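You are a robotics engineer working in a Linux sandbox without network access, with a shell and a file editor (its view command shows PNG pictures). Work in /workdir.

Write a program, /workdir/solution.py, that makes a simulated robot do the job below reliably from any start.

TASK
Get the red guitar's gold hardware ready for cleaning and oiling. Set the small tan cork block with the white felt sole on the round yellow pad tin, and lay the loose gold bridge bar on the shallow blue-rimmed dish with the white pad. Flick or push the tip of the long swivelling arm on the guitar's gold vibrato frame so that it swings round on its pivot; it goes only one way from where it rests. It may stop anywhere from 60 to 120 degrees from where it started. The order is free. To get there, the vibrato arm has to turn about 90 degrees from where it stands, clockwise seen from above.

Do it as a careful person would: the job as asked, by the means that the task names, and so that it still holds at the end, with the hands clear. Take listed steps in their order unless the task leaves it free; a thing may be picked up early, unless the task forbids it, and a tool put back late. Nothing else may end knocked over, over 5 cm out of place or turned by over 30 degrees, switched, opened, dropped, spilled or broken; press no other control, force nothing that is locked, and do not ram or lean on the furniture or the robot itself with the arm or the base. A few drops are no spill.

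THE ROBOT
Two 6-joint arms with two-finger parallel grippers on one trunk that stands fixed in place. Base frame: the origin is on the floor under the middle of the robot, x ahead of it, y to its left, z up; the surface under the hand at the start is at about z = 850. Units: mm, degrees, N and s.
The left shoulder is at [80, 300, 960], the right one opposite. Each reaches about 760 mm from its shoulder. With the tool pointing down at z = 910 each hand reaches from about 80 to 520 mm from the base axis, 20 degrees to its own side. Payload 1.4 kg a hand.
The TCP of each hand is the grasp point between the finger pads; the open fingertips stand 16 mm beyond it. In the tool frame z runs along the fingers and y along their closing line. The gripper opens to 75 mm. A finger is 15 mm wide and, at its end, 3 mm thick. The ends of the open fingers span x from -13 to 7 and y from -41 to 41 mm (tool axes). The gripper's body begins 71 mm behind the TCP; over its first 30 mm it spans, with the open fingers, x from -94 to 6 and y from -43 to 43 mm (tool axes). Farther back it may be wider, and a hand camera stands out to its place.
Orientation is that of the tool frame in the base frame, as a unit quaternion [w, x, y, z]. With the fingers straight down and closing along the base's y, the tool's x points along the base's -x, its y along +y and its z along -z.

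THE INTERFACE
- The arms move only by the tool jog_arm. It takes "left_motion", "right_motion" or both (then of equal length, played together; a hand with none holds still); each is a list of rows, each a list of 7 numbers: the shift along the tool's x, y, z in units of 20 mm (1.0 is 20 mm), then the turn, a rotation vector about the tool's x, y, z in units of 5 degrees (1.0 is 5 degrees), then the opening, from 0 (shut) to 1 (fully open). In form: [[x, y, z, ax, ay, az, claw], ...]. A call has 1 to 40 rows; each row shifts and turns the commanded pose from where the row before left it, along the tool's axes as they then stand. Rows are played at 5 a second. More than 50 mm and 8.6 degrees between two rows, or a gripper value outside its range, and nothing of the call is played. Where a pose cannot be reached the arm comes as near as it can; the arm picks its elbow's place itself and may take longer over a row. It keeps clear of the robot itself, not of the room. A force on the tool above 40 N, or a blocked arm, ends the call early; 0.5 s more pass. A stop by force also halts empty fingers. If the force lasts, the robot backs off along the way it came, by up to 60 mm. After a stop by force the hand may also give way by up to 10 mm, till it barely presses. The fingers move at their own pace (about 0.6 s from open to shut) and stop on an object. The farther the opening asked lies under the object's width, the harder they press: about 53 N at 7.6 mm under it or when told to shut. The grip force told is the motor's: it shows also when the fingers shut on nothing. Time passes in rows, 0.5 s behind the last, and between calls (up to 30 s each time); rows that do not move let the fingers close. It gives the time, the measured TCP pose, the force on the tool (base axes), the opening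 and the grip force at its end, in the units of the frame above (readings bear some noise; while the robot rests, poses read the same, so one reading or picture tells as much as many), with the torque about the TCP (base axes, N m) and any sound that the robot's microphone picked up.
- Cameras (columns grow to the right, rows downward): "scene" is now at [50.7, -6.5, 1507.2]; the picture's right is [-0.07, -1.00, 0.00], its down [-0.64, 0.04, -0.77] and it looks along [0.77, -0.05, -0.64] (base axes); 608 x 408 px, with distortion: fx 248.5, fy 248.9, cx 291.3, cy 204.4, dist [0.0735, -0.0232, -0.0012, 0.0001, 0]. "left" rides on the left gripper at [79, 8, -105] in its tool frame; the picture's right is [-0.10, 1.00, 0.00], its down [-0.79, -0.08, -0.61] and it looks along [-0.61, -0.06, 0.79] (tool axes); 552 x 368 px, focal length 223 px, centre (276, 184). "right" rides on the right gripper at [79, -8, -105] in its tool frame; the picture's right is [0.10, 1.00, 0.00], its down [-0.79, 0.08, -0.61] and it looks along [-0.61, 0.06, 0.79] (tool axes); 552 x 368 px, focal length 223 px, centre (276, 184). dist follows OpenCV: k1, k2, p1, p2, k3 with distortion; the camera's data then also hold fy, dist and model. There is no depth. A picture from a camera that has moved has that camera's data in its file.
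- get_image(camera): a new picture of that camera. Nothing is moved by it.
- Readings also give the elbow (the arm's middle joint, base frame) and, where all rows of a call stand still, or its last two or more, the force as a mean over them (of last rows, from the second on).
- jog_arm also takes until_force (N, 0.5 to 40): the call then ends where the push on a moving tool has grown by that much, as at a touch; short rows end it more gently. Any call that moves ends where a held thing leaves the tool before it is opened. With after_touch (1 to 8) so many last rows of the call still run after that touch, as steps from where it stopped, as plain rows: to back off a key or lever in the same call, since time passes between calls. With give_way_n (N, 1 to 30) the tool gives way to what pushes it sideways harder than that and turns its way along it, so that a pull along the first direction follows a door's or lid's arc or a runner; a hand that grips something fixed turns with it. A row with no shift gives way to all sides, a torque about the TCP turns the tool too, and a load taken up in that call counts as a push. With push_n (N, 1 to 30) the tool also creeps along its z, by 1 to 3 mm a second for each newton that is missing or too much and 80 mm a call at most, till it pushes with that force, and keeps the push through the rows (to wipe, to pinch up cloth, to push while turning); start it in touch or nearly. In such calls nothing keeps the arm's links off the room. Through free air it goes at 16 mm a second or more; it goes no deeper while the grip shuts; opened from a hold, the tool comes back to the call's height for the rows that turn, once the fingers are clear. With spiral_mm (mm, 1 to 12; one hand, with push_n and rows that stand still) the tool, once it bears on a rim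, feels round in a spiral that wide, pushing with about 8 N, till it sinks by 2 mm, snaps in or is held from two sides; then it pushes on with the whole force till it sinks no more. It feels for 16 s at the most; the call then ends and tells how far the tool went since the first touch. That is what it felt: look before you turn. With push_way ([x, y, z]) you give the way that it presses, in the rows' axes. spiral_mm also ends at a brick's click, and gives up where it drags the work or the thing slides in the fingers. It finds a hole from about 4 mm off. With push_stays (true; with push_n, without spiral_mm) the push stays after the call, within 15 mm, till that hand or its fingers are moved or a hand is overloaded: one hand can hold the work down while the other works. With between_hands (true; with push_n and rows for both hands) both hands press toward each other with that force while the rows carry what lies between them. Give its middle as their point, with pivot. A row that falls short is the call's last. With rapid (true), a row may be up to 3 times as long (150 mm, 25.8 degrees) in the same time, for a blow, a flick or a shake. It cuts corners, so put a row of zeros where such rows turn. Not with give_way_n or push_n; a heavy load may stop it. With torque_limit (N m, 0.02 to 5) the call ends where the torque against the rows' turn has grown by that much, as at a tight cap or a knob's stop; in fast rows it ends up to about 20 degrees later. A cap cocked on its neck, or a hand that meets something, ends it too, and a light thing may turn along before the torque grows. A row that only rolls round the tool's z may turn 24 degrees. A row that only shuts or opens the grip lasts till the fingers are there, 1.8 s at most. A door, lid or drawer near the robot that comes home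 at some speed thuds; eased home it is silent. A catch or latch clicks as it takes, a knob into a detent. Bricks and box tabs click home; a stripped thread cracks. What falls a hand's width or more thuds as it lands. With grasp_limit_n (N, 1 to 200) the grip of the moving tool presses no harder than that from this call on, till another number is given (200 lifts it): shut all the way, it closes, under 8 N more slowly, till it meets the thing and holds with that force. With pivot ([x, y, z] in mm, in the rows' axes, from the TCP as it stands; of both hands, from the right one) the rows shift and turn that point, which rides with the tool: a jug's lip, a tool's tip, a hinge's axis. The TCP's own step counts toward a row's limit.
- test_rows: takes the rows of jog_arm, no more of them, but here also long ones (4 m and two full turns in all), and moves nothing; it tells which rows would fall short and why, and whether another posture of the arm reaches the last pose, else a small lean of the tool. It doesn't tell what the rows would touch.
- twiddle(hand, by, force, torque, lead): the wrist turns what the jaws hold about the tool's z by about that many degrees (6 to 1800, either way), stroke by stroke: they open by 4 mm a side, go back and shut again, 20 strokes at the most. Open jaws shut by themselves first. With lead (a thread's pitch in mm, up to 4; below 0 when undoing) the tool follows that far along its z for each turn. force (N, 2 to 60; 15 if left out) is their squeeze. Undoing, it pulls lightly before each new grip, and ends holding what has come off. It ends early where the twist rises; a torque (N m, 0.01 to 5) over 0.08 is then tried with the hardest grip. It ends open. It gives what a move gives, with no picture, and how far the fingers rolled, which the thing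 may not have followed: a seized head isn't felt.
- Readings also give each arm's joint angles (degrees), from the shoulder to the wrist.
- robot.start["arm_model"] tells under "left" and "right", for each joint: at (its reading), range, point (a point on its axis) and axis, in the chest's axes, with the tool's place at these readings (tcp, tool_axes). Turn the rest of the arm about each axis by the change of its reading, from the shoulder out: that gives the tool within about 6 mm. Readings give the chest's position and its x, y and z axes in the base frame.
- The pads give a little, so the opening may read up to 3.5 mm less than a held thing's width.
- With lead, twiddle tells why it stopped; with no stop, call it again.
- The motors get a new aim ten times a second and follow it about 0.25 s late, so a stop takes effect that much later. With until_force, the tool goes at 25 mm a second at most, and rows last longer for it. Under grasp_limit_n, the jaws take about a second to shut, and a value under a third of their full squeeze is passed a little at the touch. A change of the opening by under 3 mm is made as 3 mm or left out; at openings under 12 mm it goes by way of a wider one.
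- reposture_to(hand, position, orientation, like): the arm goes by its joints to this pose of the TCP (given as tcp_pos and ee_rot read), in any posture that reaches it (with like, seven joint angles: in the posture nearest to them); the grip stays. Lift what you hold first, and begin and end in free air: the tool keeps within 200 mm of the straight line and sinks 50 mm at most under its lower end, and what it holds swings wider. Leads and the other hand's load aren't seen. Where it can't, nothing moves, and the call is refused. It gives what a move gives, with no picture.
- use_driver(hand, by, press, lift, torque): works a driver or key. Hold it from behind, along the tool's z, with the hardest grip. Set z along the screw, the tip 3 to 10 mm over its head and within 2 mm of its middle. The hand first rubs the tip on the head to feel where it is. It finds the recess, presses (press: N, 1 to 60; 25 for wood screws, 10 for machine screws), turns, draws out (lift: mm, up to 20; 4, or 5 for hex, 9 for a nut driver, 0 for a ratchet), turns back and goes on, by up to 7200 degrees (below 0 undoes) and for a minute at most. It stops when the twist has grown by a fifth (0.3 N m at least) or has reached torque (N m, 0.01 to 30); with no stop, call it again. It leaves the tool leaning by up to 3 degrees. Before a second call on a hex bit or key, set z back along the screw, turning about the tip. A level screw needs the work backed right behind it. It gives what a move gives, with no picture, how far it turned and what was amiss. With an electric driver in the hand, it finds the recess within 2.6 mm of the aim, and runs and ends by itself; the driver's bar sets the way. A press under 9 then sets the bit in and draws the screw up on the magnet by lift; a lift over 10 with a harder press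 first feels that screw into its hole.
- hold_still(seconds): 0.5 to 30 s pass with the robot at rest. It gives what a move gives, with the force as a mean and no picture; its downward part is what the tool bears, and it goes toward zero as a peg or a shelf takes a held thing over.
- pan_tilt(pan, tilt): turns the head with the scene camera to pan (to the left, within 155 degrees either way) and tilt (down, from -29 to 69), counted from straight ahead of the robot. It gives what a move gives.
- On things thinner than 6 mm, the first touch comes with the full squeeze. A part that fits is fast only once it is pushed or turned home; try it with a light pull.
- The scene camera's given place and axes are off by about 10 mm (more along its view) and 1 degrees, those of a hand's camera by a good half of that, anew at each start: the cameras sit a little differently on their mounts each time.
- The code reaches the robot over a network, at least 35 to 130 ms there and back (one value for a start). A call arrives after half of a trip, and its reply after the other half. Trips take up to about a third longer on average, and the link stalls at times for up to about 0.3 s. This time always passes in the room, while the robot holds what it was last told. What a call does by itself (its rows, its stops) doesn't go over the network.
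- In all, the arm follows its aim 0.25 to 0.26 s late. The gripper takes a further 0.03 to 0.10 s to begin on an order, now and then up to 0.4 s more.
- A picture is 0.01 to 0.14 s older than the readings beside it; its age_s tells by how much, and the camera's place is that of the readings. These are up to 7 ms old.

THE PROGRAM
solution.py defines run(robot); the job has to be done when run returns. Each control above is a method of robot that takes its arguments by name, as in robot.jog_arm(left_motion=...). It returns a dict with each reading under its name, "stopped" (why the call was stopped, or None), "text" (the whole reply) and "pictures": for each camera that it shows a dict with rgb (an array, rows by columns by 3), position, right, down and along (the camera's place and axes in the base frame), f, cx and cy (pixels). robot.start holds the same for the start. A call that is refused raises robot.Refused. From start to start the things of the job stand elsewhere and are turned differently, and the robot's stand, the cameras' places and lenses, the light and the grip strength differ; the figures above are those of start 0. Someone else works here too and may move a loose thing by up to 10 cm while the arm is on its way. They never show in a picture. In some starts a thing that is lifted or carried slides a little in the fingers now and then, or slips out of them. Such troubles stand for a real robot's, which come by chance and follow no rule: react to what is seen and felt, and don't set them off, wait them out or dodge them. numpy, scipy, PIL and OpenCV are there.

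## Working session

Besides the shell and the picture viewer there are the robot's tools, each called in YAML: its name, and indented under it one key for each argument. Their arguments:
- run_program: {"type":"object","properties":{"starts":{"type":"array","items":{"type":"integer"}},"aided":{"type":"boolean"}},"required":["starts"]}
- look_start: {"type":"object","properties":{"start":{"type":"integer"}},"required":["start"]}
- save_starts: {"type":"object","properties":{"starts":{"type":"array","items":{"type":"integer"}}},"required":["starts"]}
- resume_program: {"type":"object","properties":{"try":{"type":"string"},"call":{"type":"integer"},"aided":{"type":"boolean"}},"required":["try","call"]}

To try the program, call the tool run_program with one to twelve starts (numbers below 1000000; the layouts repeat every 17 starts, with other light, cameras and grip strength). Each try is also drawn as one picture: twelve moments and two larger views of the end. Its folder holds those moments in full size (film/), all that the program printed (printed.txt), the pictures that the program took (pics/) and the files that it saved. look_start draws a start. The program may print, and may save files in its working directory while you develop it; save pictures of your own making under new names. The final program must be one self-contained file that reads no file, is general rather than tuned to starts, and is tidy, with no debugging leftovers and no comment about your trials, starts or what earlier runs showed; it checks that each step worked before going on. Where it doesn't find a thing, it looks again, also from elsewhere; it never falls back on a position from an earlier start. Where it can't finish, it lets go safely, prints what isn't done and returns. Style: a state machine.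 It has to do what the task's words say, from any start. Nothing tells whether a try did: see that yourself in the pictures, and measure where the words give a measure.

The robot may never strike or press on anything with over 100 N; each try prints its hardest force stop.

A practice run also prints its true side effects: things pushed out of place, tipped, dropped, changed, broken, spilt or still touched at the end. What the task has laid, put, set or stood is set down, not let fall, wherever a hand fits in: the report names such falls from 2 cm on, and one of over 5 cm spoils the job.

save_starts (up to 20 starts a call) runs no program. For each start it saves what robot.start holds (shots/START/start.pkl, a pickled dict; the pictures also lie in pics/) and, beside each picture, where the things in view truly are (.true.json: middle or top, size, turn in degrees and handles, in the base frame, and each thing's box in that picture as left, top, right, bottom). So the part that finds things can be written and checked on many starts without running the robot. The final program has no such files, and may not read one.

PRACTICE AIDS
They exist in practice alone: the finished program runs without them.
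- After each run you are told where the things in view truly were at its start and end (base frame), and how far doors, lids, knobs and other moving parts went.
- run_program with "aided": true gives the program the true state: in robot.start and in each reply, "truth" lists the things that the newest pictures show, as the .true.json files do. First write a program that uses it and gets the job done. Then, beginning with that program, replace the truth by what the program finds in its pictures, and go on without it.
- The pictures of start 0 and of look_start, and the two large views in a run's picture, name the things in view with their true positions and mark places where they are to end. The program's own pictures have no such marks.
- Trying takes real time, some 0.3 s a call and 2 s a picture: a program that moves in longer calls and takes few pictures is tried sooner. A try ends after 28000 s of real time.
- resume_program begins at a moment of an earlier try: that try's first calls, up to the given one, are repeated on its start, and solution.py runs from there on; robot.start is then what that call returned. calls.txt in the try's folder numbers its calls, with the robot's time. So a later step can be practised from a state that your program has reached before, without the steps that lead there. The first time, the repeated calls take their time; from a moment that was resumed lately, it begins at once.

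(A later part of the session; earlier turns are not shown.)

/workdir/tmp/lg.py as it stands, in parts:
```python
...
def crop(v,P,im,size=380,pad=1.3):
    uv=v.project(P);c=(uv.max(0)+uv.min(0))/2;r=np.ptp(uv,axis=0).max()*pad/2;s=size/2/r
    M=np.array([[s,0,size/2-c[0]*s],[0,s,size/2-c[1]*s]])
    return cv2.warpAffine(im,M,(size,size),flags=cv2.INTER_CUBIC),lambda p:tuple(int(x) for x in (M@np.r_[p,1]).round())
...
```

View /workdir/runs/019_start1028/film.png

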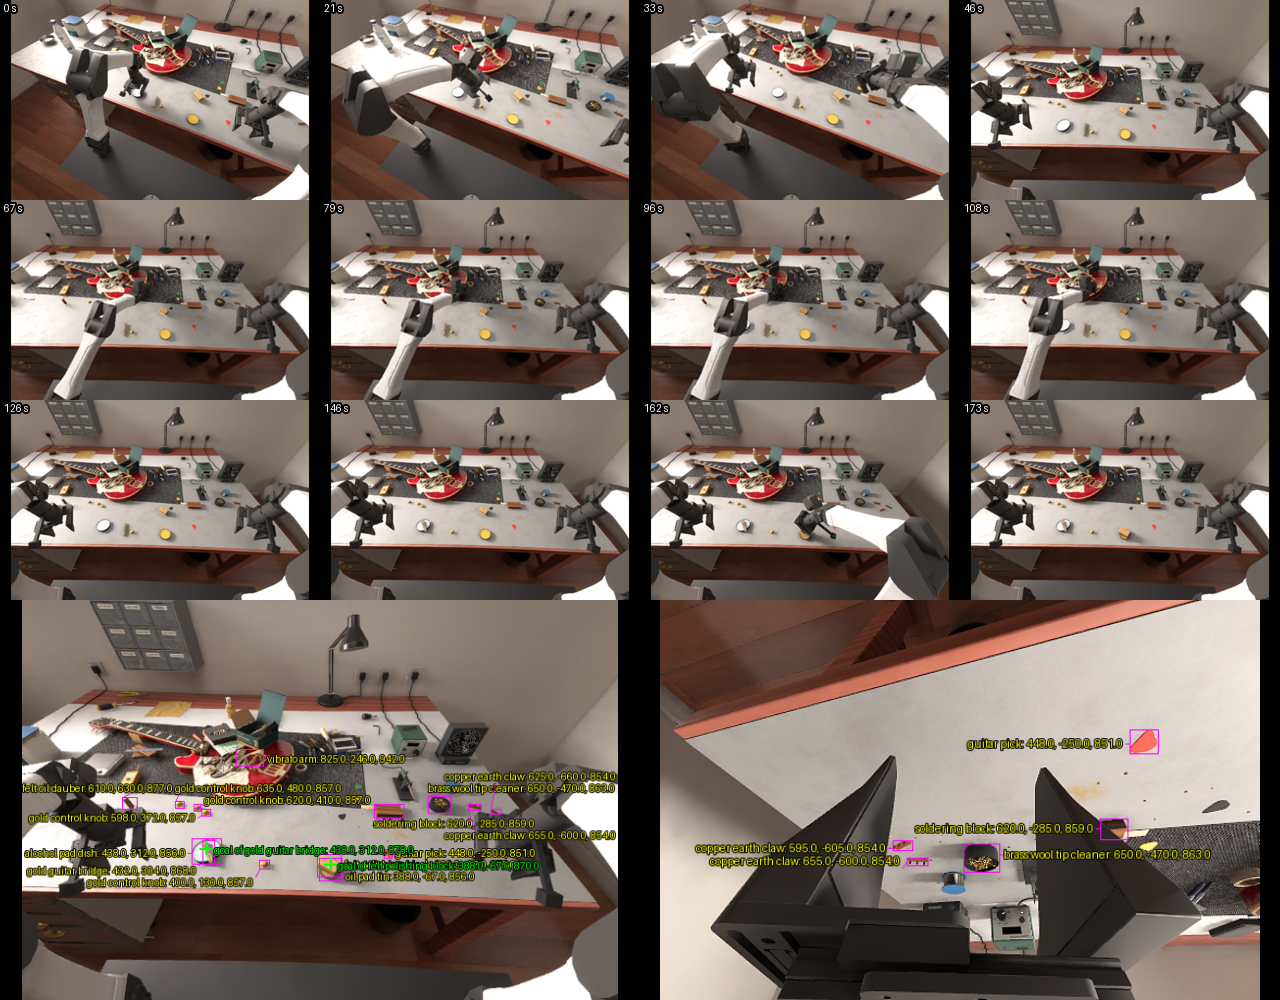

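run_program:
  starts: [1029,1030,1031,1032,1033,1034,1035,1036]

```text
start 1029: the program ran to its end; ended at 183 s after 124 calls; force stops 0; side effects: none; picture: runs/020_start1029/film.png
truly, at the start (base frame, mm): felt polishing block middle [534.0, 19.0, 864.0], turned 166.0 degrees; oil pad tin middle [393.0, -129.0, 856.0], turned -163.0 degrees; gold guitar bridge middle [480.0, 315.0, 857.0], turned 89.0 degrees; alcohol pad dish middle [401.0, 241.0, 856.0], turned 145.0 degrees; vibrato arm middle [813.0, 179.0, 942.0], turned to 0.0 degrees (shut 0.0, open 130.0); guitar pick middle [448.0, -250.0, 851.0], turned -90.0 degrees; gold control knob middle [400.0, 130.0, 857.0], turned -90.0 degrees; soldering block middle [620.0, -285.0, 859.0], turned -90.0 degrees; guitar pick middle [596.0, -121.0, 851.0], turned 40.0 degrees; brass wool tip cleaner middle [650.0, -470.0, 863.0], turned -90.0 degrees; guitar pick middle [692.0, -179.0, 853.0], turned 110.0 degrees; soldering iron middle [719.0, -370.0, 898.0], turned 180.0 degrees; tone link middle [747.0, 348.0, 905.0]; iron stand middle [745.0, -370.0, 878.0], turned -90.0 degrees; copper earth claw middle [595.0, -605.0, 854.0], turned -65.0 degrees; guitar pick middle [750.0, -197.0, 853.0], turned -15.0 degrees
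truly, at the end (base frame, mm): felt polishing block middle [394.0, -131.0, 875.0], turned 134.0 degrees; oil pad tin middle [393.0, -129.0, 856.0], turned -163.0 degrees; gold guitar bridge middle [396.0, 245.0, 868.0], turned 74.0 degrees; alcohol pad dish middle [401.0, 241.0, 856.0], turned 145.0 degrees; vibrato arm middle [826.0, 246.0, 942.0], turned to 86.5 degrees (shut 0.0, open 130.0); guitar pick middle [448.0, -250.0, 851.0], turned -90.0 degrees; gold control knob middle [598.0, 372.0, 857.0], turned -90.0 degrees; gold control knob middle [620.0, 410.0, 857.0], turned -90.0 degrees; gold control knob middle [400.0, 130.0, 857.0], turned -90.0 degrees; gold control knob middle [635.0, 480.0, 857.0], turned -90.0 degrees; soldering block middle [620.0, -285.0, 859.0], turned -90.0 degrees; brass wool tip cleaner middle [650.0, -470.0, 863.0], turned -90.0 degrees; copper earth claw middle [595.0, -605.0, 854.0], turned -65.0 degrees; felt oil dauber middle [610.0, 630.0, 877.0], turned -55.0 degrees; copper earth claw middle [655.0, -600.0, 854.0], turned 70.0 degrees; copper earth claw middle [625.0, -660.0, 854.0], turned -140.0 degrees
truly, parts that move: vibrato arm turns from 0 (shut) to 130 (open) degrees: 0 at the start, 0 to 86.5 on the way, 86.5 at the end; vibrato rocker turns from -2 (shut) to 12 (open) degrees: -0 at the start, -0.1 to 0.7 on the way, 0.2 at the end; bridge tone pot shaft turns from 0 (shut) to 300 (open) degrees: 205 at the start, 205 to 205 on the way, 205 at the end; bridge volume pot shaft turns from 0 (shut) to 300 (open) degrees: 260 at the start, 260 to 260 on the way, 260 at the end

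start 1030: the program ran to its end; ended at 206 s after 149 calls; force stops 0; side effects: none; picture: runs/020_start1030/film.png
truly, at the start (base frame, mm): felt polishing block middle [469.0, -177.0, 864.0], turned 114.0 degrees; oil pad tin middle [412.0, -376.0, 856.0], turned -42.0 degrees; gold guitar bridge middle [503.0, 19.0, 857.0], turned -39.0 degrees; alcohol pad dish middle [502.0, 186.0, 856.0], turned -82.0 degrees; vibrato arm middle [813.0, -21.0, 942.0], turned to 0.0 degrees (shut 0.0, open 130.0); guitar pick middle [448.0, -450.0, 851.0], turned -90.0 degrees; guitar pick middle [596.0, -321.0, 851.0], turned 40.0 degrees; gold control knob middle [400.0, -70.0, 857.0], turned -90.0 degrees; gold control knob middle [598.0, 172.0, 857.0], turned -90.0 degrees; gold control knob middle [635.0, 280.0, 857.0], turned -90.0 degrees; gold control knob middle [620.0, 210.0, 857.0], turned -90.0 degrees; soldering block middle [620.0, -485.0, 859.0], turned -90.0 degrees; tone link middle [747.0, 148.0, 905.0]; neck tone pot middle [762.0, 177.0, 914.0], turned -118.0 degrees; meter key middle [742.0, 508.0, 875.0], slid to -0.0 (shut 0.0, open 2.0); gauss meter middle [774.0, 515.0, 863.0], turned -78.0 degrees
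truly, at the end (base frame, mm): felt polishing block middle [411.0, -374.0, 875.0], turned 91.0 degrees; oil pad tin middle [412.0, -376.0, 856.0], turned -42.0 degrees; gold guitar bridge middle [499.0, 189.0, 868.0], turned -16.0 degrees; alcohol pad dish middle [502.0, 186.0, 856.0], turned -82.0 degrees; vibrato arm middle [822.0, 44.0, 942.0], turned to 81.9 degrees (shut 0.0, open 130.0); guitar pick middle [448.0, -450.0, 851.0], turned -90.0 degrees; felt oil dauber middle [610.0, 430.0, 877.0], turned -55.0 degrees; guitar pick middle [596.0, -321.0, 851.0], turned 40.0 degrees; soldering block middle [620.0, -485.0, 859.0], turned -90.0 degrees; gold control knob middle [635.0, 280.0, 857.0], turned -90.0 degrees; gold control knob middle [400.0, -70.0, 857.0], turned -90.0 degrees; gold control knob middle [620.0, 210.0, 857.0], turned -90.0 degrees; guitar pick middle [692.0, -379.0, 853.0], turned 110.0 degrees; gold control knob middle [598.0, 172.0, 857.0], turned -90.0 degrees; brass wool tip cleaner middle [650.0, -670.0, 863.0], turned -90.0 degrees; guitar pick middle [750.0, -397.0, 853.0], turned -15.0 degrees
truly, parts that move: vibrato arm turns from 0 (shut) to 130 (open) degrees: 0 at the start, 0 to 81.9 on the way, 81.9 at the end; meter key slides from 0 (shut) to 2 (open) mm: -0 at the start, -0 to -0 on the way, -0 at the end; neck tone pot shaft turns from 0 (shut) to 300 (open) degrees: 95 at the start, 95 to 95 on the way, 95 at the end; bridge tone pot shaft turns from 0 (shut) to 300 (open) degrees: 205 at the start, 205 to 205 on the way, 205 at the end; vibrato rocker turns from -2 (shut) to 12 (open) degrees: -0 at the start, -0 to 0.3 on the way, 0.2 at the end; bridge volume pot shaft turns from 0 (shut) to 300 (open) degrees: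 260 at the start, 260 to 260 on the way, 260 at the end

start 1031: the program ran to its end; ended at 194 s after 141 calls; force stops 0; side effects: none; picture: runs/020_start1031/film.png
truly, at the start (base frame, mm): felt polishing block middle [510.0, -154.0, 864.0], turned 50.0 degrees; oil pad tin middle [427.0, -270.0, 856.0], turned -66.0 degrees; gold guitar bridge middle [537.0, 20.0, 857.0], turned 126.0 degrees; alcohol pad dish middle [457.0, 222.0, 856.0], turned -27.0 degrees; vibrato arm middle [813.0, 79.0, 942.0], turned to 0.0 degrees (shut 0.0, open 130.0); guitar pick middle [448.0, -350.0, 851.0], turned -90.0 degrees; gold control knob middle [598.0, 272.0, 857.0], turned -90.0 degrees; guitar pick middle [596.0, -221.0, 851.0], turned 40.0 degrees; gold control knob middle [620.0, 310.0, 857.0], turned -90.0 degrees; soldering block middle [620.0, -385.0, 859.0], turned -90.0 degrees; gold control knob middle [635.0, 380.0, 857.0], turned -90.0 degrees; gold control knob middle [400.0, 30.0, 857.0], turned -90.0 degrees; guitar pick middle [692.0, -279.0, 853.0], turned 110.0 degrees; felt oil dauber middle [610.0, 530.0, 877.0], turned -55.0 degrees; tone link middle [747.0, 248.0, 905.0]; guitar pick middle [750.0, -297.0, 853.0], turned -15.0 degrees
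truly, at the end (base frame, mm): felt polishing block middle [424.0, -268.0, 875.0], turned 30.0 degrees; oil pad tin middle [427.0, -270.0, 856.0], turned -66.0 degrees; gold guitar bridge middle [454.0, 225.0, 868.0], turned 150.0 degrees; alcohol pad dish middle [457.0, 222.0, 856.0], turned -27.0 degrees; vibrato arm middle [823.0, 145.0, 942.0], turned to 83.4 degrees (shut 0.0, open 130.0); guitar pick middle [448.0, -350.0, 851.0], turned -90.0 degrees; soldering block middle [620.0, -385.0, 859.0], turned -90.0 degrees; felt oil dauber middle [610.0, 530.0, 877.0], turned -55.0 degrees; gold control knob middle [598.0, 272.0, 857.0], turned -90.0 degrees; gold control knob middle [635.0, 380.0, 857.0], turned -90.0 degrees; gold control knob middle [620.0, 310.0, 857.0], turned -90.0 degrees; guitar pick middle [596.0, -221.0, 851.0], turned 40.0 degrees; brass wool tip cleaner middle [650.0, -570.0, 863.0], turned -90.0 degrees; guitar pick middle [692.0, -279.0, 853.0], turned 110.0 degrees; gold control knob middle [400.0, 30.0, 857.0], turned -90.0 degrees; soldering iron middle [719.0, -470.0, 898.0], turned 180.0 degrees
truly, parts that move: vibrato arm turns from 0 (shut) to 130 (open) degrees: 0 at the start, 0 to 83.4 on the way, 83.4 at the end; bridge tone pot shaft turns from 0 (shut) to 300 (open) degrees: 205 at the start, 205 to 205 on the way, 205 at the end; bridge volume pot shaft turns from 0 (shut) to 300 (open) degrees: 260 at the start, 260 to 260 on the way, 260 at the end; vibrato rocker turns from -2 (shut) to 12 (open) degrees: -0 at the start, -0 to 0.8 on the way, 0.2 at the end; neck tone pot shaft turns from 0 (shut) to 300 (open) degrees: 95 at the start, 95 to 95 on the way, 95 at the end

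start 1032: the program ran to its end; ended at 222 s after 153 calls; force stops 0; side effects: none; picture: runs/020_start1032/film.png
truly, at the start (base frame, mm): felt polishing block middle [462.0, -35.0, 864.0], turned 125.0 degrees; oil pad tin middle [533.0, -170.0, 856.0], turned -67.0 degrees; gold guitar bridge middle [467.0, 133.0, 857.0], turned -130.0 degrees; alcohol pad dish middle [443.0, 284.0, 856.0], turned -59.0 degrees; vibrato arm middle [813.0, 79.0, 942.0], turned to 0.0 degrees (shut 0.0, open 130.0); guitar pick middle [448.0, -350.0, 851.0], turned -90.0 degrees; gold control knob middle [598.0, 272.0, 857.0], turned -90.0 degrees; guitar pick middle [596.0, -221.0, 851.0], turned 40.0 degrees; gold control knob middle [620.0, 310.0, 857.0], turned -90.0 degrees; soldering block middle [620.0, -385.0, 859.0], turned -90.0 degrees; gold control knob middle [635.0, 380.0, 857.0], turned -90.0 degrees; gold control knob middle [400.0, 30.0, 857.0], turned -90.0 degrees; guitar pick middle [692.0, -279.0, 853.0], turned 110.0 degrees; felt oil dauber middle [610.0, 530.0, 877.0], turned -55.0 degrees; tone link middle [747.0, 248.0, 905.0]; guitar pick middle [750.0, -297.0, 853.0], turned -15.0 degrees
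truly, at the end (base frame, mm): felt polishing block middle [533.0, -171.0, 875.0], turned 106.0 degrees; oil pad tin middle [533.0, -170.0, 856.0], turned -67.0 degrees; gold guitar bridge middle [439.0, 286.0, 868.0], turned -135.0 degrees; alcohol pad dish middle [441.0, 286.0, 856.0], turned -59.0 degrees; vibrato arm middle [824.0, 145.0, 942.0], turned to 83.8 degrees (shut 0.0, open 130.0); guitar pick middle [448.0, -350.0, 851.0], turned -90.0 degrees; felt oil dauber middle [610.0, 530.0, 877.0], turned -55.0 degrees; soldering block middle [620.0, -385.0, 859.0], turned -90.0 degrees; gold control knob middle [598.0, 272.0, 857.0], turned -90.0 degrees; gold control knob middle [635.0, 380.0, 857.0], turned -90.0 degrees; gold control knob middle [620.0, 310.0, 857.0], turned -90.0 degrees; guitar pick middle [596.0, -221.0, 851.0], turned 40.0 degrees; brass wool tip cleaner middle [650.0, -570.0, 863.0], turned -90.0 degrees; guitar pick middle [692.0, -279.0, 853.0], turned 110.0 degrees; gold control knob middle [400.0, 30.0, 857.0], turned -90.0 degrees; soldering iron middle [719.0, -470.0, 898.0], turned 180.0 degrees
truly, parts that move: vibrato arm turns from 0 (shut) to 130 (open) degrees: 0 at the start, 0 to 83.8 on the way, 83.8 at the end; bridge tone pot shaft turns from 0 (shut) to 300 (open) degrees: 205 at the start, 205 to 205 on the way, 205 at the end; bridge volume pot shaft turns from 0 (shut) to 300 (open) degrees: 260 at the start, 260 to 260 on the way, 260 at the end; vibrato rocker turns from -2 (shut) to 12 (open) degrees: -0 at the start, -0.1 to 0.6 on the way, 0.2 at the end; neck tone pot shaft turns from 0 (shut) to 300 (open) degrees: 95 at the start, 95 to 95 on the way, 95 at the end

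start 1033: the program ran to its end; ended at 208 s after 150 calls; force stops 0; side effects: none; picture: runs/020_start1033/film.png
truly, at the start (base frame, mm): felt polishing block middle [425.0, -122.0, 864.0], turned -171.0 degrees; oil pad tin middle [526.0, -259.0, 856.0], turned 118.0 degrees; gold guitar bridge middle [462.0, -8.0, 857.0], turned 167.0 degrees; alcohol pad dish middle [459.0, 144.0, 856.0], turned 54.0 degrees; vibrato arm middle [813.0, -21.0, 942.0], turned to 0.0 degrees (shut 0.0, open 130.0); guitar pick middle [448.0, -450.0, 851.0], turned -90.0 degrees; guitar pick middle [596.0, -321.0, 851.0], turned 40.0 degrees; gold control knob middle [400.0, -70.0, 857.0], turned -90.0 degrees; gold control knob middle [598.0, 172.0, 857.0], turned -90.0 degrees; gold control knob middle [635.0, 280.0, 857.0], turned -90.0 degrees; gold control knob middle [620.0, 210.0, 857.0], turned -90.0 degrees; soldering block middle [620.0, -485.0, 859.0], turned -90.0 degrees; guitar pick middle [692.0, -379.0, 853.0], turned 110.0 degrees; guitar pick middle [750.0, -397.0, 853.0], turned -15.0 degrees; tone link middle [747.0, 148.0, 905.0]; neck tone pot middle [762.0, 177.0, 914.0], turned -118.0 degrees
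truly, at the end (base frame, mm): felt polishing block middle [525.0, -258.0, 875.0], turned 75.0 degrees; oil pad tin middle [526.0, -259.0, 856.0], turned 118.0 degrees; gold guitar bridge middle [456.0, 144.0, 868.0], turned 179.0 degrees; alcohol pad dish middle [459.0, 144.0, 856.0], turned 54.0 degrees; vibrato arm middle [822.0, 44.0, 942.0], turned to 81.7 degrees (shut 0.0, open 130.0); guitar pick middle [448.0, -450.0, 851.0], turned -90.0 degrees; felt oil dauber middle [610.0, 430.0, 877.0], turned -55.0 degrees; guitar pick middle [596.0, -321.0, 851.0], turned 40.0 degrees; soldering block middle [620.0, -485.0, 859.0], turned -90.0 degrees; gold control knob middle [635.0, 280.0, 857.0], turned -90.0 degrees; gold control knob middle [400.0, -70.0, 857.0], turned -90.0 degrees; gold control knob middle [620.0, 210.0, 857.0], turned -90.0 degrees; guitar pick middle [692.0, -379.0, 853.0], turned 110.0 degrees; gold control knob middle [598.0, 172.0, 857.0], turned -90.0 degrees; brass wool tip cleaner middle [650.0, -670.0, 863.0], turned -90.0 degrees; meter key middle [742.0, 508.0, 875.0], slid to -0.0 (shut 0.0, open 2.0)
truly, parts that move: vibrato arm turns from 0 (shut) to 130 (open) degrees: 0 at the start, 0 to 81.7 on the way, 81.7 at the end; meter key slides from 0 (shut) to 2 (open) mm: -0 at the start, -0 to -0 on the way, -0 at the end; neck tone pot shaft turns from 0 (shut) to 300 (open) degrees: 95 at the start, 95 to 95 on the way, 95 at the end; bridge tone pot shaft turns from 0 (shut) to 300 (open) degrees: 205 at the start, 205 to 205 on the way, 205 at the end; vibrato rocker turns from -2 (shut) to 12 (open) degrees: -0 at the start, -0.5 to 0.3 on the way, 0.2 at the end; bridge volume pot shaft turns from 0 (shut) to 300 (open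) degrees: 260 at the start, 260 to 260 on the way, 260 at the end

start 1034: the program ran to its end; ended at 212 s after 151 calls; force stops 0; side effects: none; picture: runs/020_start1034/film.png
truly, at the start (base frame, mm): felt polishing block middle [425.0, -29.0, 864.0], turned 17.0 degrees; oil pad tin middle [510.0, -151.0, 856.0], turned 39.0 degrees; gold guitar bridge middle [519.0, 146.0, 857.0], turned 154.0 degrees; alcohol pad dish middle [361.0, 236.0, 856.0], turned -13.0 degrees; vibrato arm middle [813.0, 79.0, 942.0], turned to 0.0 degrees (shut 0.0, open 130.0); guitar pick middle [448.0, -350.0, 851.0], turned -90.0 degrees; gold control knob middle [598.0, 272.0, 857.0], turned -90.0 degrees; guitar pick middle [596.0, -221.0, 851.0], turned 40.0 degrees; gold control knob middle [620.0, 310.0, 857.0], turned -90.0 degrees; soldering block middle [620.0, -385.0, 859.0], turned -90.0 degrees; gold control knob middle [635.0, 380.0, 857.0], turned -90.0 degrees; gold control knob middle [400.0, 30.0, 857.0], turned -90.0 degrees; guitar pick middle [692.0, -279.0, 853.0], turned 110.0 degrees; felt oil dauber middle [610.0, 530.0, 877.0], turned -55.0 degrees; guitar pick middle [750.0, -297.0, 853.0], turned -15.0 degrees; tone link middle [747.0, 248.0, 905.0]
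truly, at the end (base frame, mm): felt polishing block middle [508.0, -153.0, 875.0], turned 15.0 degrees; oil pad tin middle [510.0, -151.0, 856.0], turned 39.0 degrees; gold guitar bridge middle [361.0, 239.0, 868.0], turned 149.0 degrees; alcohol pad dish middle [361.0, 236.0, 856.0], turned -13.0 degrees; vibrato arm middle [823.0, 144.0, 942.0], turned to 82.6 degrees (shut 0.0, open 130.0); guitar pick middle [448.0, -350.0, 851.0], turned -90.0 degrees; soldering block middle [620.0, -385.0, 859.0], turned -90.0 degrees; felt oil dauber middle [610.0, 530.0, 877.0], turned -55.0 degrees; gold control knob middle [598.0, 272.0, 857.0], turned -90.0 degrees; gold control knob middle [635.0, 380.0, 857.0], turned -90.0 degrees; gold control knob middle [620.0, 310.0, 857.0], turned -90.0 degrees; guitar pick middle [596.0, -221.0, 851.0], turned 40.0 degrees; brass wool tip cleaner middle [650.0, -570.0, 863.0], turned -90.0 degrees; guitar pick middle [692.0, -279.0, 853.0], turned 110.0 degrees; gold control knob middle [400.0, 30.0, 857.0], turned -90.0 degrees; soldering iron middle [719.0, -470.0, 898.0], turned 180.0 degrees
truly, parts that move: vibrato arm turns from 0 (shut) to 130 (open) degrees: 0 at the start, 0 to 82.6 on the way, 82.6 at the end; bridge tone pot shaft turns from 0 (shut) to 300 (open) degrees: 205 at the start, 205 to 205 on the way, 205 at the end; bridge volume pot shaft turns from 0 (shut) to 300 (open) degrees: 260 at the start, 260 to 260 on the way, 260 at the end; vibrato rocker turns from -2 (shut) to 12 (open) degrees: -0 at the start, -0.4 to 0.5 on the way, 0.2 at the end; neck tone pot shaft turns from 0 (shut) to 300 (open) degrees: 95 at the start, 95 to 95 on the way, 95 at the end

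start 1035: the program ran to its end; ended at 175 s after 131 calls; force stops 0; side effects: none; picture: runs/020_start1035/film.png
truly, at the start (base frame, mm): felt polishing block middle [540.0, 106.0, 864.0], turned 92.0 degrees; oil pad tin middle [458.0, -89.0, 856.0], turned -154.0 degrees; gold guitar bridge middle [432.0, 303.0, 857.0], turned -131.0 degrees; alcohol pad dish middle [445.0, 413.0, 856.0], turned 144.0 degrees; vibrato arm middle [813.0, 179.0, 942.0], turned to 0.0 degrees (shut 0.0, open 130.0); guitar pick middle [448.0, -250.0, 851.0], turned -90.0 degrees; gold control knob middle [400.0, 130.0, 857.0], turned -90.0 degrees; soldering block middle [620.0, -285.0, 859.0], turned -90.0 degrees; guitar pick middle [596.0, -121.0, 851.0], turned 40.0 degrees; guitar pick middle [692.0, -179.0, 853.0], turned 110.0 degrees; soldering iron middle [719.0, -370.0, 898.0], turned 180.0 degrees; tone link middle [747.0, 348.0, 905.0]; iron stand middle [745.0, -370.0, 878.0], turned -90.0 degrees; copper earth claw middle [595.0, -605.0, 854.0], turned -65.0 degrees; guitar pick middle [750.0, -197.0, 853.0], turned -15.0 degrees; neck tone pot middle [762.0, 377.0, 914.0], turned -118.0 degrees
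truly, at the end (base frame, mm): felt polishing block middle [450.0, -87.0, 875.0], turned 119.0 degrees; oil pad tin middle [458.0, -89.0, 856.0], turned -154.0 degrees; gold guitar bridge middle [436.0, 415.0, 868.0], turned -120.0 degrees; alcohol pad dish middle [439.0, 416.0, 856.0], turned 144.0 degrees; vibrato arm middle [823.0, 245.0, 942.0], turned to 83.1 degrees (shut 0.0, open 130.0); guitar pick middle [448.0, -250.0, 851.0], turned -90.0 degrees; gold control knob middle [598.0, 372.0, 857.0], turned -90.0 degrees; gold control knob middle [620.0, 410.0, 857.0], turned -90.0 degrees; gold control knob middle [400.0, 130.0, 857.0], turned -90.0 degrees; gold control knob middle [635.0, 480.0, 857.0], turned -90.0 degrees; soldering block middle [620.0, -285.0, 859.0], turned -90.0 degrees; brass wool tip cleaner middle [650.0, -470.0, 863.0], turned -90.0 degrees; copper earth claw middle [595.0, -605.0, 854.0], turned -65.0 degrees; felt oil dauber middle [610.0, 630.0, 877.0], turned -55.0 degrees; copper earth claw middle [655.0, -600.0, 854.0], turned 70.0 degrees; copper earth claw middle [625.0, -660.0, 854.0], turned -140.0 degrees
truly, parts that move: vibrato arm turns from 0 (shut) to 130 (open) degrees: 0 at the start, 0 to 83.1 on the way, 83.1 at the end; vibrato rocker turns from -2 (shut) to 12 (open) degrees: -0 at the start, -0.1 to 0.7 on the way, 0.2 at the end; bridge volume pot shaft turns from 0 (shut) to 300 (open) degrees: 260 at the start, 260 to 260 on the way, 260 at the end; bridge tone pot shaft turns from 0 (shut) to 300 (open) degrees: 205 at the start, 205 to 205 on the way, 205 at the end; neck tone pot shaft turns from 0 (shut) to 300 (open) degrees: 95 at the start, 95 to 95 on the way, 95 at the end

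start 1036: the program ran to its end; ended at 203 s after 142 calls; force stops 0; side effects: none; picture: runs/020_start1036/film.png
truly, at the start (base frame, mm): felt polishing block middle [496.0, -88.0, 864.0], turned -9.0 degrees; oil pad tin middle [461.0, -291.0, 856.0], turned 159.0 degrees; gold guitar bridge middle [422.0, 109.0, 857.0], turned -39.0 degrees; alcohol pad dish middle [495.0, 333.0, 856.0], turned -110.0 degrees; vibrato arm middle [813.0, 79.0, 942.0], turned to 0.0 degrees (shut 0.0, open 130.0); guitar pick middle [448.0, -350.0, 851.0], turned -90.0 degrees; gold control knob middle [598.0, 272.0, 857.0], turned -90.0 degrees; guitar pick middle [596.0, -221.0, 851.0], turned 40.0 degrees; gold control knob middle [620.0, 310.0, 857.0], turned -90.0 degrees; soldering block middle [620.0, -385.0, 859.0], turned -90.0 degrees; gold control knob middle [400.0, 30.0, 857.0], turned -90.0 degrees; guitar pick middle [692.0, -279.0, 853.0], turned 110.0 degrees; felt oil dauber middle [610.0, 530.0, 877.0], turned -55.0 degrees; tone link middle [747.0, 248.0, 905.0]; guitar pick middle [750.0, -297.0, 853.0], turned -15.0 degrees; neck tone pot middle [762.0, 277.0, 914.0], turned -118.0 degrees
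truly, at the end (base frame, mm): felt polishing block middle [459.0, -292.0, 875.0], turned -30.0 degrees; oil pad tin middle [461.0, -291.0, 856.0], turned 159.0 degrees; gold guitar bridge middle [491.0, 334.0, 868.0], turned -31.0 degrees; alcohol pad dish middle [495.0, 333.0, 856.0], turned -110.0 degrees; vibrato arm middle [824.0, 145.0, 942.0], turned to 83.6 degrees (shut 0.0, open 130.0); guitar pick middle [448.0, -350.0, 851.0], turned -90.0 degrees; soldering block middle [620.0, -385.0, 859.0], turned -90.0 degrees; felt oil dauber middle [610.0, 530.0, 877.0], turned -55.0 degrees; gold control knob middle [598.0, 272.0, 857.0], turned -90.0 degrees; gold control knob middle [635.0, 380.0, 857.0], turned -90.0 degrees; gold control knob middle [620.0, 310.0, 857.0], turned -90.0 degrees; guitar pick middle [596.0, -221.0, 851.0], turned 40.0 degrees; brass wool tip cleaner middle [650.0, -570.0, 863.0], turned -90.0 degrees; guitar pick middle [692.0, -279.0, 853.0], turned 110.0 degrees; gold control knob middle [400.0, 30.0, 857.0], turned -90.0 degrees; soldering iron middle [719.0, -470.0, 898.0], turned 180.0 degrees
truly, parts that move: vibrato arm turns from 0 (shut) to 130 (open) degrees: 0 at the start, 0 to 83.6 on the way, 83.6 at the end; bridge tone pot shaft turns from 0 (shut) to 300 (open) degrees: 205 at the start, 205 to 205 on the way, 205 at the end; bridge volume pot shaft turns from 0 (shut) to 300 (open) degrees: 260 at the start, 260 to 260 on the way, 260 at the end; vibrato rocker turns from -2 (shut) to 12 (open) degrees: -0 at the start, -0.1 to 0.9 on the way, 0.2 at the end
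```

```bash
cd /workdir/runs; for d in 019_* 020_*; do echo "== $d: printed $(wc -c < $d/printed.txt) B; pan_tilts $(grep -c pan_tilt $d/calls.txt); $(ls $d/pics | grep png | tail -n +16 | sed 's/[0-9]*_//; s/.png//; s/left/L/; s/right/R/; s/scene/S/' | tr -d '\n')"; done; ls 020_start1032/pics | head -80 | tr '\n' ' '
```

```text
== 019_start1020: printed 0 B; pan_tilts 6; RRSSRRRRSLLLLSLLLSRRRS
== 019_start1021: printed 0 B; pan_tilts 6; RRSSLLLLSLLLSRRRSS
== 019_start1022: printed 0 B; pan_tilts 6; RRSSRRRRSLLLLSLLLLLLSRRRS
== 019_start1023: printed 0 B; pan_tilts 5; RRSSLLLLSLLLSRRRS
== 019_start1024: printed 0 B; pan_tilts 5; RRSSLLLLSLLLSRRRS
== 019_start1025: printed 0 B; pan_tilts 6; RRSSRRRRSLLLLSLLLSRRRS
== 019_start1026: printed 0 B; pan_tilts 6; RRSSRRRRSLLLLSLLLSRRRS
== 019_start1027: printed 0 B; pan_tilts 6; RRSSRRRRSLLLLSRLLLLSRRRS
== 019_start1028: printed 0 B; pan_tilts 6; RRSSLLLLSLLSRRRSS
== 020_start1029: printed 0 B; pan_tilts 5; RRSSLLLLSLLLSLLLS
== 020_start1030: printed 0 B; pan_tilts 7; RRSSRRRRSLLLLSLLLSRRRSS
== 020_start1031: printed 0 B; pan_tilts 5; RRSSLLLLSLLLSRRRS
== 020_start1032: printed 0 B; pan_tilts 6; RRSSLLLLSLLLLSLLLLLSRRRS
== 020_start1033: printed 0 B; pan_tilts 7; RRSSRRRRSLLLLSLLLSRRRSS
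== 020_start1034: printed 0 B; pan_tilts 7; RRSSLLLLSLLLLSLSLLLSRRRS
== 020_start1035: printed 0 B; pan_tilts 5; RRSSLLLLSLLLSLLLS
== 020_start1036: printed 0 B; pan_tilts 5; RRSSLLLLSLLLSRRRS
000_left.json 000_left.png 000_right.json 000_right.png 000_scene.json 000_scene.png 007_left.json 007_left.png 009_left.json 009_left.png 012_left.json 012_left.png 014_left.json 014_left.png 017_left.json 017_left.png 019_left.json 019_left.png 021_left.json 021_left.png 025_right.json 025_right.png 028_right.json 028_right.png 030_right.json 030_right.png 033_right.json 033_right.png 035_right.json 035_right.png 038_right.json 038_right.png 040_right.json 040_right.png 044_scene.json 044_scene.png 046_scene.json 046_scene.png 049_left.json 049_left.png 051_left.json 051_left.png 086_left.json 086_left.png 088_left.json 088_left.png 092_scene.json 092_scene.png 094_left.json 094_left.png 097_left.json 097_left.png 125_left.json 125_left.png 127_left.json 127_left.png 131_scene.json 131_scene.png 133_left.json 133_left.png 135_left.json 135_left.png 137_left.json 137_left.png 140_left.json 140_left.png 149_left.json 149_left.png 159_scene.json 159_scene.png 161_right.json 161_right.png 163_right.json 163_right.png 172_right.json 172_right.png 181_scene.json 181_scene.png 
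```

```bash
cd /workdir/runs; cat > /workdir/tmp/sheet2.py <<'E'
import sys,glob,os
from PIL import Image,ImageDraw
d,first,last,out=sys.argv[1],int(sys.argv[2]),int(sys.argv[3]),sys.argv[4]
fs=[f for f in sorted(glob.glob(d+'/pics/*.png')) if first<=int(os.path.basename(f)[:3])<=last]
W,H=552,368; n=3
S=Image.new('RGB',(W*n,H*((len(fs)+n-1)//n)))
for i,f in enumerate(fs):
    im=Image.open(f).convert('RGB')
    if 'scene' in f: im=im.crop((130,130,480,363))
    im=im.resize((W,H),Image.LANCZOS); ImageDraw.Draw(im).text((4,4),os.path.basename(f),fill=(255,255,0))
    S.paste(im,((i%n)*W,(i//n)*H))
S.save(out)
E
for s in 019_start1022 019_start1028 020_start1032 020_start1034 020_start1035; do echo $s; ls $s/pics | grep png | tail -n +19 | tr '\n' ' '; echo; done; sed -n '95,129p' 019_start1028/calls.txt | tr '\n' ';'
```

```text
019_start1022
045_scene.png 048_right.png 050_right.png 082_right.png 084_right.png 088_scene.png 090_left.png 093_left.png 113_left.png 115_left.png 119_scene.png 121_left.png 124_left.png 129_left.png 131_left.png 137_left.png 145_left.png 154_scene.png 156_right.png 159_right.png 165_right.png 177_scene.png 
019_start1028
045_scene.png 048_left.png 050_left.png 104_left.png 107_left.png 110_scene.png 112_left.png 115_left.png 128_scene.png 130_right.png 132_right.png 140_right.png 142_scene.png 151_scene.png 
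020_start1032
046_scene.png 049_left.png 051_left.png 086_left.png 088_left.png 092_scene.png 094_left.png 097_left.png 125_left.png 127_left.png 131_scene.png 133_left.png 135_left.png 137_left.png 140_left.png 149_left.png 159_scene.png 161_right.png 163_right.png 172_right.png 181_scene.png 
020_start1034
045_scene.png 048_left.png 050_left.png 084_left.png 087_left.png 090_scene.png 092_left.png 095_left.png 124_left.png 127_left.png 130_scene.png 132_left.png 135_scene.png 137_left.png 139_left.png 147_left.png 157_scene.png 159_right.png 161_right.png 167_right.png 176_scene.png 
020_start1035
045_scene.png 048_left.png 050_left.png 101_left.png 103_left.png 107_scene.png 109_left.png 113_left.png 119_left.png 128_scene.png 130_left.png 132_left.png 143_left.png 154_scene.png 
95 130.4 s jog_arm;96 131.4 s jog_arm;97 131.5 s get_image;98 133.6 s jog_arm;99 134.8 s jog_arm;100 136.2 s jog_arm;101 136.9 s jog_arm;102 139.5 s jog_arm;103 141.0 s jog_arm;104 142.2 s jog_arm;105 143.3 s jog_arm;106 144.9 s jog_arm;107 146.0 s pan_tilt;108 146.0 s get_image;109 150.2 s jog_arm;110 150.2 s get_image;111 151.6 s jog_arm;112 151.6 s get_image;113 153.6 s jog_arm;114 154.5 s jog_arm;115 155.5 s jog_arm;116 157.1 s jog_arm;117 158.5 s jog_arm;118 161.1 s jog_arm;119 161.3 s get_image;120 162.4 s pan_tilt;121 162.4 s get_image;122 163.7 s jog_arm;123 164.9 s jog_arm;124 166.0 s jog_arm;125 167.4 s jog_arm;126 168.5 s jog_arm;127 171.5 s jog_arm;128 172.6 s pan_tilt;129 172.7 s get_image;
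```

```bash
cd /workdir/runs; python3 ../tmp/sheet2.py 019_start1028 110 151 ../tmp/s1028.png; python3 ../tmp/sheet2.py 020_start1032 86 159 ../tmp/s1032.png; python3 ../tmp/sheet2.py 020_start1034 84 157 ../tmp/s1034.png; python3 ../tmp/sheet2.py 019_start1022 119 154 ../tmp/s1022.png
```

```text
(no output)
```

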